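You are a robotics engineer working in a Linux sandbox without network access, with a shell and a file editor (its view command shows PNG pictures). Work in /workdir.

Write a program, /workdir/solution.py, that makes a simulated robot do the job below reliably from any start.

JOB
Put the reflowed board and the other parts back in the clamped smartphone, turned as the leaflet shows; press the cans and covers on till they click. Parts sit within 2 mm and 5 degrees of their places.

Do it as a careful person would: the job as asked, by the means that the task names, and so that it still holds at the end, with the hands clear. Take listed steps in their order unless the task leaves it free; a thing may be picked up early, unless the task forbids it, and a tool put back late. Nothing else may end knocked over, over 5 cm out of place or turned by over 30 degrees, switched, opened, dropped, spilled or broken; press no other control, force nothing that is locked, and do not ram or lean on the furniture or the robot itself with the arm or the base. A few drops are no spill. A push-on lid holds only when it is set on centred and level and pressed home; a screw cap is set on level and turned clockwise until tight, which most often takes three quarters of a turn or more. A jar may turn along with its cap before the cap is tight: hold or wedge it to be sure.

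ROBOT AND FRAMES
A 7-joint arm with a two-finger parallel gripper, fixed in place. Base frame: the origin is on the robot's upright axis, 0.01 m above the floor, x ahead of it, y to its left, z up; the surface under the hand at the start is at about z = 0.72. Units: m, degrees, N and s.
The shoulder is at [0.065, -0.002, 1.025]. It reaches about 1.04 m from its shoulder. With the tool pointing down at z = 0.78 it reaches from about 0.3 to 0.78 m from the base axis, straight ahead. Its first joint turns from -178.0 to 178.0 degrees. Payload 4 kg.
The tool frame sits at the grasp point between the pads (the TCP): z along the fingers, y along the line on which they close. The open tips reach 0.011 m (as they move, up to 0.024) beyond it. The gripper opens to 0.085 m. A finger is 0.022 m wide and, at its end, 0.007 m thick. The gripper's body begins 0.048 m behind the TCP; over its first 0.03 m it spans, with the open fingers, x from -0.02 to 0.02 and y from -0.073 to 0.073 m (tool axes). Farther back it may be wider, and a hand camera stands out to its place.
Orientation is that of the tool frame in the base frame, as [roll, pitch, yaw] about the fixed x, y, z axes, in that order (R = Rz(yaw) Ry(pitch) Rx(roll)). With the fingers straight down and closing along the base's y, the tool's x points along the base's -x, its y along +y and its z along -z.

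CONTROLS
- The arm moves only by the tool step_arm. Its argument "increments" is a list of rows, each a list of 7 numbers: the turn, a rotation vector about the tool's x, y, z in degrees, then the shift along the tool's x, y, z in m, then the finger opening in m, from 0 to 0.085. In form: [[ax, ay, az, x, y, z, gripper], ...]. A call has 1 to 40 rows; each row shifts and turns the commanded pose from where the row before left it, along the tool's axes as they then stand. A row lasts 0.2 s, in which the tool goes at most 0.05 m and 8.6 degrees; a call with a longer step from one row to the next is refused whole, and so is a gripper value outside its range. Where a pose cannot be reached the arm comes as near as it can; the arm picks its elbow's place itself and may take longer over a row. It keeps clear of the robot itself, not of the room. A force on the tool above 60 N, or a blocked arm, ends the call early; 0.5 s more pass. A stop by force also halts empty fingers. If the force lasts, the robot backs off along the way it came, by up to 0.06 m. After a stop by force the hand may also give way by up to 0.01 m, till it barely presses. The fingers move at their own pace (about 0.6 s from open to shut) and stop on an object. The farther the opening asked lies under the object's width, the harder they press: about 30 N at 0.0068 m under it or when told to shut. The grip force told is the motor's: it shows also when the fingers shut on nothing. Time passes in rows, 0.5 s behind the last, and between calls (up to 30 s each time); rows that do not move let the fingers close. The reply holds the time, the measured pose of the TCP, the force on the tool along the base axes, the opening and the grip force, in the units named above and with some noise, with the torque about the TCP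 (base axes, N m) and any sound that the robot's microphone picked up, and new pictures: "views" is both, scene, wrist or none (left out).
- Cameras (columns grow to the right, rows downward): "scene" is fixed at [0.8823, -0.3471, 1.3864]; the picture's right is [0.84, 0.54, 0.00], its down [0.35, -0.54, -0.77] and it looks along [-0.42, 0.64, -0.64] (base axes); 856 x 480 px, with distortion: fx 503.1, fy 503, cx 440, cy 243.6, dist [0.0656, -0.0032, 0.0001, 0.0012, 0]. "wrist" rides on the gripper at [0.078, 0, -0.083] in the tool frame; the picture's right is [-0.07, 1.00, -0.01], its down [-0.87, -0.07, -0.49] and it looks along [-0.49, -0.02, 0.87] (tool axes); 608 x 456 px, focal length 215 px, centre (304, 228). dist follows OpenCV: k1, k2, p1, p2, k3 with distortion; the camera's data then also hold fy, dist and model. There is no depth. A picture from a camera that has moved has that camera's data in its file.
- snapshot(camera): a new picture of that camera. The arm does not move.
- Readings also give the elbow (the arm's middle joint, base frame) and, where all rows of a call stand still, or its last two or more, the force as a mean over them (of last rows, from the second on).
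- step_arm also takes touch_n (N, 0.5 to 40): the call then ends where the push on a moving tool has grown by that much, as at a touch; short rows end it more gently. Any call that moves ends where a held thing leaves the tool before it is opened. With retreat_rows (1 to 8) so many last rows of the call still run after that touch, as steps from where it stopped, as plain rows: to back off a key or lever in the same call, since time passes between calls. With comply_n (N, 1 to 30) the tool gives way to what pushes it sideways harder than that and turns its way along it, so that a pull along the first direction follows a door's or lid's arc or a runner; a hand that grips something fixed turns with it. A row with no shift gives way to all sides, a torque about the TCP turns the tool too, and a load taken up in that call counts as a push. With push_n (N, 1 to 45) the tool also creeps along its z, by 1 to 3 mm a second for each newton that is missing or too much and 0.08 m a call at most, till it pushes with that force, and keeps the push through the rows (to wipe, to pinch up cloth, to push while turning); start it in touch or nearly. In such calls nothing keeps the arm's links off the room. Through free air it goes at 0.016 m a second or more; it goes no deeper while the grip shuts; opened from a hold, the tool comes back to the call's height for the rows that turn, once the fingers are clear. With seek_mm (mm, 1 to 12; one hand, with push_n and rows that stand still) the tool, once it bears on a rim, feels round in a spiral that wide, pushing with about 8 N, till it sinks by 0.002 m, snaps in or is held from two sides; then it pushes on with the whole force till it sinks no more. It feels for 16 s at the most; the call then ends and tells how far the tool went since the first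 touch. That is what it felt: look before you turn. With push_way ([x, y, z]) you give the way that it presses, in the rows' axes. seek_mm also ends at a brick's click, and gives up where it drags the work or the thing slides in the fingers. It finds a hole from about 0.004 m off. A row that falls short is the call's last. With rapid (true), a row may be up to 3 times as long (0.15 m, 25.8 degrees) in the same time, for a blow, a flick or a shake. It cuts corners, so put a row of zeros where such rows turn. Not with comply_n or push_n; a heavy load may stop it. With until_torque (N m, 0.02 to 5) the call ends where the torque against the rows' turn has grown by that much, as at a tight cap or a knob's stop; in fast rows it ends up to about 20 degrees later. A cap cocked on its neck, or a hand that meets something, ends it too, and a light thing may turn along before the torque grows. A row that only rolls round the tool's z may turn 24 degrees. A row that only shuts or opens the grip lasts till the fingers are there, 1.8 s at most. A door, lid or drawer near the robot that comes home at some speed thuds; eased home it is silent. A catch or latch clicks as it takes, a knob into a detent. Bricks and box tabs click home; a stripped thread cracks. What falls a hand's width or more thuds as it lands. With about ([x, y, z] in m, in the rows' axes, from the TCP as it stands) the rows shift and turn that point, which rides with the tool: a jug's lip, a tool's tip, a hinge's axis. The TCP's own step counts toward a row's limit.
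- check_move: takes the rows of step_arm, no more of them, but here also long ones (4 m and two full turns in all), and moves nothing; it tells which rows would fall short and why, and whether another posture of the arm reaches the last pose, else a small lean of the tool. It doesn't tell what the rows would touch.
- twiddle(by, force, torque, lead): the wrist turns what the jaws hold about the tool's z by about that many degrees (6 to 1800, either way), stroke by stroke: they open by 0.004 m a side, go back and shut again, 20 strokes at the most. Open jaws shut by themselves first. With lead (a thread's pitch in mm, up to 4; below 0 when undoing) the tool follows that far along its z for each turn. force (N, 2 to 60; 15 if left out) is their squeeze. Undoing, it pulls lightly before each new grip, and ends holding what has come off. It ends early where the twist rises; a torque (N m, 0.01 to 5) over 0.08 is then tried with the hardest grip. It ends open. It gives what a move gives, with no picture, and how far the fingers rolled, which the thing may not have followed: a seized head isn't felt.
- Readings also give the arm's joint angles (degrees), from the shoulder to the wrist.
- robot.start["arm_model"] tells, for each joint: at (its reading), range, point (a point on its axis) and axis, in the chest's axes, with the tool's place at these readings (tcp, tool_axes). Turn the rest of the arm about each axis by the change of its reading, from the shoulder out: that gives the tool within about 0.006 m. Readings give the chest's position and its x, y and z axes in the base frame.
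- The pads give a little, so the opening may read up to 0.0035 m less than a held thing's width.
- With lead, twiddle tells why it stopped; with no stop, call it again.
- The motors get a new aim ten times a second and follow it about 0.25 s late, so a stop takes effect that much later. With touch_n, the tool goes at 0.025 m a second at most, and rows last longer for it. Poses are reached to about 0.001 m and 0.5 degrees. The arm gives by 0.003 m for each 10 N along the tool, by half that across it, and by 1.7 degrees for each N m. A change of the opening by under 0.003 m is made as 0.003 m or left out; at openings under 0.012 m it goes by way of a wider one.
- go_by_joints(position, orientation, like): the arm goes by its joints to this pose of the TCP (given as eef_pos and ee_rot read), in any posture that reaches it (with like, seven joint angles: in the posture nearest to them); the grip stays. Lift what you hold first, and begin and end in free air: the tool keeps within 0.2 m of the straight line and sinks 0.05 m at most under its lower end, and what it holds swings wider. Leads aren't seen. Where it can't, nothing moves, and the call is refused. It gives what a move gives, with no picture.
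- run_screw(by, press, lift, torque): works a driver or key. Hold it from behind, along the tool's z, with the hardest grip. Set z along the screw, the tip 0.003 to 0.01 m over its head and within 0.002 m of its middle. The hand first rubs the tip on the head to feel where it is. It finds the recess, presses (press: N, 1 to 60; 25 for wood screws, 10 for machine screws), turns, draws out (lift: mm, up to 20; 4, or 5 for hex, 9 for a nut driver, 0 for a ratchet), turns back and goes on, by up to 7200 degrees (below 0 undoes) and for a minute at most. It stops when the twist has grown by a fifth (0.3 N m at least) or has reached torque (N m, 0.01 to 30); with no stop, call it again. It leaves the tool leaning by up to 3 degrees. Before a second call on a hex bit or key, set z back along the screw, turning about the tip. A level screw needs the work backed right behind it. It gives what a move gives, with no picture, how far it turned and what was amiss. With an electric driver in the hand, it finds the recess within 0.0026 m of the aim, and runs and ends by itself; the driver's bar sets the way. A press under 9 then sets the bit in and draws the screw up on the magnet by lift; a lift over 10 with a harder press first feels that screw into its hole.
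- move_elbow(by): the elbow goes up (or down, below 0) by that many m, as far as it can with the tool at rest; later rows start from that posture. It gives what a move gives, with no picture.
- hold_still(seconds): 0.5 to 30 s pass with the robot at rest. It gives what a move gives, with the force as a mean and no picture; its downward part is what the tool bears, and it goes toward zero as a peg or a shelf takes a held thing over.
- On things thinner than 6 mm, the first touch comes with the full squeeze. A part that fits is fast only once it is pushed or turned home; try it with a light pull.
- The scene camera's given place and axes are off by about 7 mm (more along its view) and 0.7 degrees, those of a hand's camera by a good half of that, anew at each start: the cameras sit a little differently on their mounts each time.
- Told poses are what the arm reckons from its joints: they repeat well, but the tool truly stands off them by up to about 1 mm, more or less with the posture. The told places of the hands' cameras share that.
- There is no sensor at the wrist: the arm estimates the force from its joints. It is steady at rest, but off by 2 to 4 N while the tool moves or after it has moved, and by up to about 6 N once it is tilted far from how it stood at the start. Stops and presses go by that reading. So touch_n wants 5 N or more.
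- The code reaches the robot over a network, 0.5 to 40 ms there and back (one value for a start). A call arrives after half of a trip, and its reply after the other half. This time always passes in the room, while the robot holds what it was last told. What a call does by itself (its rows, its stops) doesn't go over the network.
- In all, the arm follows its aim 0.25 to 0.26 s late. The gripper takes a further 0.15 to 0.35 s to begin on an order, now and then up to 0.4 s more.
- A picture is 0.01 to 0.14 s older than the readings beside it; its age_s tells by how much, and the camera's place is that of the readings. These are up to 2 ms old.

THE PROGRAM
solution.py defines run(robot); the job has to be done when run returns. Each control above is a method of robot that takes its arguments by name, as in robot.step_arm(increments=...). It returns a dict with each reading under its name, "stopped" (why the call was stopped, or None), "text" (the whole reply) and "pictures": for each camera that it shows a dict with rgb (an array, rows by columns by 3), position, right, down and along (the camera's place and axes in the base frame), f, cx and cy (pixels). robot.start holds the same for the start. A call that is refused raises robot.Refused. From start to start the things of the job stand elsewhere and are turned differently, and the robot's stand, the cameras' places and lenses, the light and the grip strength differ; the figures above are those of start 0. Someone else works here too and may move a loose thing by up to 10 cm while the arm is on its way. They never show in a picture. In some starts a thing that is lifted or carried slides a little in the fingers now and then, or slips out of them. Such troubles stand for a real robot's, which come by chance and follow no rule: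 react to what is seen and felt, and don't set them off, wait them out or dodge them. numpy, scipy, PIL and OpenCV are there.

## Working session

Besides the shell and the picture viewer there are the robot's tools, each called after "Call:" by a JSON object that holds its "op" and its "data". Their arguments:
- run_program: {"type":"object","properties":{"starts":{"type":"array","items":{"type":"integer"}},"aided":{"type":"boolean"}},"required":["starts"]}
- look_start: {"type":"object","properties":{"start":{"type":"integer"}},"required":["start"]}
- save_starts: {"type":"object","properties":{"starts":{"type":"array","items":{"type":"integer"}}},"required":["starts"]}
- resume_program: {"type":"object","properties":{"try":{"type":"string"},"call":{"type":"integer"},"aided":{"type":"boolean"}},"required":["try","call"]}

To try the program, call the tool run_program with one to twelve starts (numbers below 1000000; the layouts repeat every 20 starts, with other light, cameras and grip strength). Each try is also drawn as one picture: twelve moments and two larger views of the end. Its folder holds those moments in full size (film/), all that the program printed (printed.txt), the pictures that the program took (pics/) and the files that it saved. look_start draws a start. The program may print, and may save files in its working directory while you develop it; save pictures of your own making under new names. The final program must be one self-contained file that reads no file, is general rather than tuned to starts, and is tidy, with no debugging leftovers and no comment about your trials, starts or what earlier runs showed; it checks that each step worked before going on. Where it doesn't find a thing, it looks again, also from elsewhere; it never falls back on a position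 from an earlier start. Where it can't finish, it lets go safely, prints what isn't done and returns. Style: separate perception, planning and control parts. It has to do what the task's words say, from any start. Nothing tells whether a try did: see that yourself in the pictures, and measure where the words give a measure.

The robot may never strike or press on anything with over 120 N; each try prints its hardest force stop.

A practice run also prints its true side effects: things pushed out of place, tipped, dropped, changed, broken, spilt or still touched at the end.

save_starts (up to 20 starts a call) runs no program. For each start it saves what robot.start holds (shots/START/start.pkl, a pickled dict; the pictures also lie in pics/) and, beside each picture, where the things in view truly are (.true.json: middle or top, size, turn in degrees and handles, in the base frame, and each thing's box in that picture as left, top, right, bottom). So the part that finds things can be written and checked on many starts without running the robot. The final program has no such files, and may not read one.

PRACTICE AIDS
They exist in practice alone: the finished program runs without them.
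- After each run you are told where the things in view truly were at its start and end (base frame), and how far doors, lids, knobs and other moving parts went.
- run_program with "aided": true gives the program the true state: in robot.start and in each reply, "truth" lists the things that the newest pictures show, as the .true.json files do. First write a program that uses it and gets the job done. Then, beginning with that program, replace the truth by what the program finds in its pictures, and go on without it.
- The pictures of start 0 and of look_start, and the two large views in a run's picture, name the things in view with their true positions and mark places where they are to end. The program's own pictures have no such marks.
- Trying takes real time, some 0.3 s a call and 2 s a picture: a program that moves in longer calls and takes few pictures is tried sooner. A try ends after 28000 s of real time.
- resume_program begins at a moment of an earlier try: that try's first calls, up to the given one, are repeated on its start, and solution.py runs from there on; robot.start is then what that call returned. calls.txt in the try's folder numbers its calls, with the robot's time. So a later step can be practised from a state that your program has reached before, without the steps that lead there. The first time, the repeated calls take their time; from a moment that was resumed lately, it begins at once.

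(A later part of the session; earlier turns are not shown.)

```bash
cd /workdir && wc src/*.py && cat exp.sh && cat dev/dbg.py
```

```text
   94   283  2401 src/00_head.py
  123   699  6052 src/10_shapes.py
  158  1041  7766 src/15_parts.py
   66   335  3300 src/20_view.py
  117   724  6317 src/22_search.py
  122   810  6875 src/25_edges.py
   95   658  5451 src/28_identify.py
  206  1102  9602 src/40_arm.py
  216  1513 12744 src/50_survey.py
  176  1369 10414 src/60_grasp.py
  311  1617 14900 src/70_job.py
 1684 10151 85822 total
#!/bin/bash
cd /workdir; cat src/0*.py dev/dbg.py src/[1-9]*.py "$@" > solution.py; python -m py_compile solution.py
import pickle, time
np.set_printoptions(suppress=True, precision=2, linewidth=220)
TRUTH = {}
TRIED = collections.deque(maxlen=50)
CALLS = [-1]
NP = [0]
_calls = open('calls_log.txt', 'a'); _log = open('log.txt', 'a')
def d6(T): return np.r_[T[:3,3],rotvec(T)].round(2)
def fmt(a):
    if isinstance(a,np.ndarray): return '['+' '.join(f'{v:.2f}'.rstrip('0').rstrip('.') for v in (d6(a) if a.shape==(4,4) else a.ravel()))+']'
    return f'{a:.3g}' if isinstance(a,(float,np.floating)) and abs(a)<1 else f'{a:.3f}'.rstrip('0') if isinstance(a,(float,np.floating)) else str(a)
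def log(*a): print(f'{CALLS[0]}/{NP[0]}',*map(fmt,a),file=_log,flush=True)
def hook(arm):
    o = arm.reply; CALLS[0] += 1
    for t in o.get('truth') or []: TRUTH[t['name']] = t
    known = ('time', 'eef_pos', 'ee_rot', 'force', 'wrist_torque', 'finger_gap', 'grasp_force', 'joint', 'elbow', 'chest', 'mean force', 'stops so far')
    extra = [l for l in o['text'].split('\n') if not l.startswith(known)]
    print(CALLS[0], o['time'], fmt(arm.tool[:3, 3]), 'err', fmt(arm.tool[:3, 3] - getattr(arm, 'aim', arm.tool)[:3, 3]), o['ee_rot'], 'F', o['force'], 'gap', round(arm.gap, 1), o['grasp_force'], ' | '.join(extra), file=_calls, flush=True)
    if any(extra): log('  !',*extra)
def keep(lookout):
    NP[0]+=1; o=dict(lookout.arm.reply); p=dict(o['pictures']['wrist']); p['rgb']=cv2.imencode('.png',p['rgb'])[1]; o['pictures']={'wrist':p}
    o.update(mount=lookout.mount,gain=lookout.gain,phone=lookout.phone and (lookout.phone.pose,lookout.phone.scale))
    pickle.dump(o,open(f'{NP[0]:03d}.pkl','wb'))


def true_pose(name):
    t=TRUTH.get(name)
    return t and (np.append(1000*np.array(t['centre'][:2]),1000*t['foot_top_z'][0]),t['yaw'],t.get('tilt'))
def off_truth(part,body):
    t=true_pose(part.name)
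    return t and np.r_[body.pose[:3,3]-t[0],wrap(yaw_of(body.pose)-t[1],360/part.symmetry),tilt_of(body.pose),t[2]].round(1)
PHONE=[]
def true_seat(part):
    t=true_pose(part.name); S=part.seat_in(PHONE[0])
    return t and np.r_[apply(inv(S),t[0]),wrap(t[1]-yaw_of(S),360/part.symmetry),t[2]].round(1)


def fault(job, part, grasp, target): pass
def misplace(job, part, T): return T
```

```bash
cd /workdir && cat src/70_job.py
```

```text
# =============================================================================================
# Planning: the job
# =============================================================================================

ATTEMPTS = 8
SQUEEZE = 2.5        # how far under a part's width the fingers are told to close
SNAP_FORCE = 50.0    # more than any catch takes
TRAY_FORCE = 15.0


def is_seated(part, offset):
    """Whether a part's pose relative to its seat is well within the limits of the job."""
    return (norm(offset[:2, 3]) < 1.2 and offset[2, 3] < 3 and tilt_of(offset) < 5
            and (abs(yaw_of(offset)) < 3.5 or part.symmetry > 4))


def hides(cover, part):
    """Whether a can or cover lies over the part's seat."""
    apart = abs(np.subtract(cover.seat, part.seat)) - np.add(cover.size, part.size) / 2
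    return cover.kind in ("can", "cover", "back") and apart[:2].max() < -2


class Job:
    def __init__(self, robot):
        self.arm = Arm(robot)
        self.lookout = Lookout(self.arm)
        self.failed = []     # poses of the tool at which a grasp did not work
        self.origin = None   # the tool's pose where it took the part that it holds

    @property
    def phone(self):
        return self.lookout.phone

    def rise(self, height=TRAVEL_HEIGHT):
        T = raised(self.phone, self.arm.aim, self.arm.opening, height)
        if T[2, 3] > self.arm.aim[2, 3]:
            self.arm.line(T, pace=10)

    def close_on(self, grasp, probe):
        """Go down round a part, farther than planned by the probe unless the fingers touch, and grip and lift it.

        Return the part's pose in the tool's frame.
        """
        arm, T = self.arm, grasp.tool
        growth = (tip_length(grasp.opening) - tip_length(grasp.width)) * T[2, 2]
        arm.grip(grasp.opening)
        arm.line(shift(z=max(grasp.depth + 1, raised(self.phone, T, grasp.opening, STAND + 3)[2, 3] - T[2, 3])) @ T, pace=10)
        if arm.creep(shift(z=-(probe and probe + growth)) @ T, pace=2.5):
            arm.rest(growth)
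            log('touched', arm.tool[2, 3] - T[2, 3], arm.force)  #DBG
        self.failed.append(T)
        if grasp.depth - (arm.tool[2, 3] - T[2, 3]) < -LEAST_DEPTH * T[2, 2] - probe / 2:
            raise Trouble("something is in the way of the fingers")
        held = inv(arm.tool) @ grasp.body.pose
        held[1, 3] = inv(grasp.hold)[1, 3]   # the fingers centre it
        arm.grip(grasp.width - SQUEEZE)
        log('gripped', inv(T) @ arm.tool, arm.gap - grasp.width, arm.squeeze)  #DBG
        if not arm.holds(grasp.width):
            raise Trouble("the fingers did not get hold of it")
        self.failed.pop()
        self.origin, arm.lost_at = arm.aim, None
        arm.line(shift(z=6) @ arm.aim, pace=3)
        return held

    def take(self, part, grasp):
        """Pick a part up from above; return its pose in the tool's frame."""
        log('grasp', grasp.hold[:3, 3], round(bearing(grasp.hold[:3, 0])), 'lean', 180 - tilt_of(grasp.hold), 'depth', grasp.depth, 'cost', grasp.cost)  #DBG
        grasp.body = self.lookout.measure(part, grasp.body, raised(self.phone, grasp.tool, 85, TRAVEL_HEIGHT + 3))
        self.arm.swing(raised(self.phone, grasp.tool, grasp.opening, 10))
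        held = self.close_on(grasp, 0 if self.lookout.on_stand(part) else 2.5)
        self.rise(TRAVEL_HEIGHT + np.ptp(corners(part, grasp.body)[:, 2]))
        return held

    def check_hold(self, part, grasp):
        if not self.arm.holds(grasp.width):
            spot = apply(self.arm.tool if self.arm.lost_at is None else self.arm.lost_at, inv(grasp.hold)[:3, 3])
            self.lookout.places[part], self.origin = grasp.body.moved(pose(spot)), None
            raise Trouble("it slipped out of the fingers")

    def carry(self, part, grasp, held, target):
        """Bring the held part over a pose; return its pose in the tool's frame as it is seen there."""
        self.check_hold(part, grasp)
        fault(self, part, grasp, target)  #DBG
        self.arm.swing(raised(self.phone, target @ grasp.hold, grasp.width))
        self.check_hold(part, grasp)
        return self.lookout.measure_held(part, held)

    def let_go(self, release=RELEASE):
        """Open just enough to release, and wider once the fingers are clear."""
        arm, width = self.arm, self.arm.gap
        arm.grip(width + release)
        log('opened', self.arm.gap - width, self.arm.squeeze, self.arm.force)  #DBG
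        if arm.gap < width + 1.5:
            arm.grip(width + 2 * release)
        self.origin = None
        arm.line(pose(arm.tool[:3, 3] + 6 * Z, arm.aim[:3, :3]), pace=3)
        self.withdraw()

    def withdraw(self):
        """Bring the hand up, upright and open."""
        arm = self.arm
        if tilt_of(arm.aim) < 160:
            self.rise(SLANT_HEIGHT)
            arm.swing(arm.kinematics.leaned(hand_down(arm.tool[:3, 3], bearing(arm.aim[:3, 1]) + 90)))
        self.rise()
        arm.grip(85)

    def put_down(self, T, release=RELEASE):
        """Let the held part go at this pose of the tool, or where it touches something before."""
        arm = self.arm
        arm.swing(shift(z=arm.aim[2, 3] - T[2, 3]) @ T)
        if arm.aim[2, 3] > T[2, 3] + 15:
            arm.line(shift(z=10) @ T, pace=10)
        if arm.creep(T, pace=2.5):
            log('touched', arm.tool[2, 3] - T[2, 3], arm.force)  #DBG
            arm.rest()
        log('release', inv(self.phone.pose)[:3, :3] @ (arm.tool - T)[:3, 3], arm.squeeze)  #DBG
        self.let_go(release)

    def set_on_seat(self, part, grasp, held):
        """Lower the part as far as the fingers can go, and let it settle on its seat."""
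        held = self.carry(part, grasp, held, part.seat_in(self.phone))
        seat = part.seat_in(self.phone)
        T = seat @ grasp.hold
        T = pose(seat[:3, 3] - (T @ held)[:3, 3]) @ T
        T = misplace(self, part, T)  #DBG
        self.put_down(shift(z=release_height(part, T, grasp.width, self.phone)) @ T)
        self.lookout.places[part] = grasp.body.moved(seat)

    def rescue(self, part, body):
        """Bring a part that lies flat or upset to a stand: a thin one to its own, so that it overhangs."""
        arm, stands = self.arm, self.lookout.stands
        stand = stands.get(part) if body.upright and part.thin else next(iter(stands.values()), None)
        choices = pinches(part, body, stand, self.phone, self.lookout.obstacles(part), arm.kinematics) if stand else []
        grasp = choose(choices, self.phone, arm.kinematics, self.failed, SLANT_HEIGHT)
        if grasp is None:
            return False
        log('pinch', 180 - tilt_of(grasp.tool), arm.kinematics.twist(grasp.tool), 'to', 180 - tilt_of(grasp.goal), arm.kinematics.twist(grasp.goal), 'tilt', tilt_of(body.pose), tilt_of(grasp.goal @ inv(grasp.hold)), 'depth', grasp.depth)  #DBG
        self.rise(SLANT_HEIGHT)
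        arm.swing(raised(self.phone, grasp.tool, height=SLANT_HEIGHT))
        held = self.close_on(grasp, 3.0)
        self.rise(SLANT_HEIGHT)
        arm.swing(raised(self.phone, grasp.goal, height=SLANT_HEIGHT))
        self.check_hold(part, grasp)
        end = grasp.goal @ inv(grasp.hold)
        self.put_down(pose((end - grasp.goal @ held)[:3, 3]) @ grasp.goal, 2 * RELEASE)
        self.lookout.places[part] = body.moved(end)
        return True

    def touch(self, body):
        """Lay the shut fingers lightly on a body; return how much higher than expected they find it."""
        arm = self.arm
        T = pressing_pose(body, self.phone, arm.kinematics, bearing(arm.aim[:3, 0]))
        arm.swing(raised(self.phone, T))
        arm.grip(0)
        arm.line(shift(z=4.5) @ T, pace=5)
        arm.creep(shift(z=-6) @ T)
        return arm.tool[2, 3] - T[2, 3]

    def drag(self, part, goal, stir=0.0):
        """Slide a part under the fingertips to a pose, and there round a circle as wide as the stir."""
        arm, body = self.arm, self.lookout.places[part]
        height = self.touch(body)
        start = pose(arm.tool[:3, 3] - 1.5 * Z, arm.aim[:3, :3])
        turned = pose(np.append(goal[:2, 3], 0), rot(Z * (yaw_of(goal) - yaw_of(body.pose))))
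        end = turned @ shift(*-body.foot[:2]) @ start
        log('drag', height, inv(start) @ end)  #DBG
        arm.line(end, pace=3)
        for angle in range(0, 361, 60) if stir else ():
            arm.line(pose(rot(Z * angle) @ X * stir) @ end)
        self.lookout.places[part] = body.moved(goal)
        self.withdraw()

    def bring_out(self, part, body):
        """Slide a part that the fingers cannot get round toward the robot, or where it has more room."""
        obstacles = [other for other in self.lookout.obstacles(part) if other.points[:, 2].max() > body.foot[2]]
        inward = self.arm.kinematics.outward(body.foot) + 180

        def crowding(angle):
            way = rot(Z * (inward + angle)) @ X
            return abs(angle) / 90 + sum(max(0.0, overlap(corners(part, body, 1) + step * way, obstacles)) for step in range(5, 45, 5))

        self.drag(part, pose(25 * rot(Z * (inward + min(range(-180, 180, 30), key=crowding))) @ X) @ body.pose)

    def settle(self, part):
        """See and feel whether a part lies on its seat, and nudge it until it does."""
        for _ in range(4):
            offset = self.lookout.inspect(part)
            seat = self.lookout.places[part].moved(self.lookout.places[part].pose @ inv(offset))
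            if is_seated(part, offset):
                if part.kind != "pocket":
                    return
                height = self.touch(seat)
                log('felt', height)  #DBG
                self.withdraw()
                if abs(height) < 1.2:
                    return
            self.drag(part, seat.pose, stir=1.5 * (part.kind == "pocket"))
        raise Trouble("it does not settle on its seat")

    def press(self, part):
        """Press a can or cover on until it clicks."""
        clicks = self.arm.clicks
        height = self.touch(self.lookout.places[part].moved(part.seat_in(self.phone)))
        self.arm.push(-Z, SNAP_FORCE)
        log('press', self.arm.clicks > clicks, height, self.arm.force)  #DBG
        self.withdraw()
        if self.arm.clicks <= clicks:
            raise Trouble("it did not click on")

    def slide_in(self, part, grasp, held):
        """Feed the tray into its slot as far as the fingers allow, and push it home with their side."""
        arm, scale = self.arm, self.phone.scale
        mouth = scale * part.size[0]
        held = self.carry(part, grasp, held, part.seat_in(self.phone) @ shift(x=mouth + 3))
        seat = part.seat_in(self.phone)
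        home = levelled(seat @ inv(held))
        home = pose(apply(seat, -X * mouth / 2) - apply(home @ held, -X * mouth / 2)) @ home

        def out(x, y=0.0, z=0.0):
            return pose(seat[:3, :3] @ (x, y, z)) @ home

        for y, z in ((0, 0.7), (0, -0.3), (0, 1.7), (1, 0.7), (-1, 0.7), (0, -1.3), (0, 2.7)):
            arm.line(out(mouth + 3, y, z), pace=5)
            blocked = arm.creep(out(mouth - 6, y, z))
            log('feed', y, z, blocked, inv(seat) @ arm.tool @ held, arm.force @ seat[:3, :3])  #DBG
            self.check_hold(part, grasp)
            if not blocked:
                break
        else:
            arm.line(out(mouth + 3), pace=5)
            raise Trouble("it does not go into its slot")
        blocked = arm.creep(out(6, y, z), pace=3)
        log('fed', blocked, inv(seat) @ arm.tool @ held, arm.force @ seat[:3, :3])  #DBG
        arm.grip(grasp.width + 2 * RELEASE)
        self.origin, self.lookout.places[part] = None, grasp.body.moved(seat)
        arm.line(pose(9 * seat[:3, 0]) @ arm.aim, pace=5)
        arm.grip(0)
        arm.push(-seat[:3, 0], TRAY_FORCE)
        proud = (inv(seat) @ arm.tool)[0, 3] - FINGER_WIDTH / 2 - scale * (CAP_X + 0.9)
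        log('pushed', proud, arm.force @ seat[:3, :3])  #DBG
        arm.line(pose(arm.tool[:3, 3] + 6 * seat[:3, 0], arm.aim[:3, :3]), pace=5)
        self.withdraw()
        if not -1.9 < proud < 0.7:
            raise Trouble("it is not flush in its slot")

    def attempt(self, part, first):
        """Take a part one step from wherever it lies toward being fitted; return whether it now is."""
        arm, lookout = self.arm, self.lookout
        log('=====', part.name, time.process_time())  #DBG
        body = lookout.find(part, first)
        offset = part.off_seat(body, self.phone)
        if norm(offset[:3, 3]) > 5 or norm(rotvec(offset)) > 20 or part.kind == "tray":
            choices = grasps(part, body, lookout.on_stand(part), self.phone, lookout.obstacles(part), arm.kinematics)
            grasp = choose(choices, self.phone, arm.kinematics, self.failed)
            if grasp is None:
                if part.kind == "back" or not self.rescue(part, body):
                    self.bring_out(part, body)
                return False
            held = self.take(part, grasp)
            if part.kind == "tray":
                self.slide_in(part, grasp, held)
                return True
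            self.set_on_seat(part, grasp, held)
        self.settle(part)
        if part.kind != "pocket":
            self.press(part)
            lookout.inspect(part)  #DBG
        return True

    def recover(self):
        """Put back what is still in the fingers, and get the hand clear."""
        if self.origin is not None and self.arm.squeeze > 4:
            self.rise(TRAVEL_HEIGHT if tilt_of(self.origin) > 160 else SLANT_HEIGHT)
            self.put_down(self.origin)
        elif self.arm.opening < 85:
            self.let_go()

    def install(self, part):
        """Fit a part; return None, or why that did not work."""
        reason = "the fingers cannot get at it"
        for count in range(ATTEMPTS):
            try:
                if self.attempt(part, count == 0):
                    return self.lookout.note_fitted(part)
            except Trouble as trouble:
                reason = str(trouble)
                log('TROUBLE', trouble)  #DBG
                self.recover()
                if isinstance(trouble, Hopeless):
                    break
        return reason

    def run(self):
        undone = dict.fromkeys(PARTS, "the work ended early")
        try:
            self.lookout.measure_phone()
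            self.lookout.survey()
            for index, part in enumerate(PARTS):
                missing = [other.name for other in PARTS[:index] if undone[other] and hides(part, other)]
                undone[part] = f"the {missing[0]} is missing under it" if missing else self.install(part)
        except Trouble as trouble:
            print(f"Stopped, because {trouble}.")
        for part, reason in undone.items():
            if reason:
                print(f"Not done: the {part.name} is not fitted, because {reason}.")
        self.arm.line(shift(z=60) @ self.arm.aim)


def run(robot):
    Job(robot).run()
```

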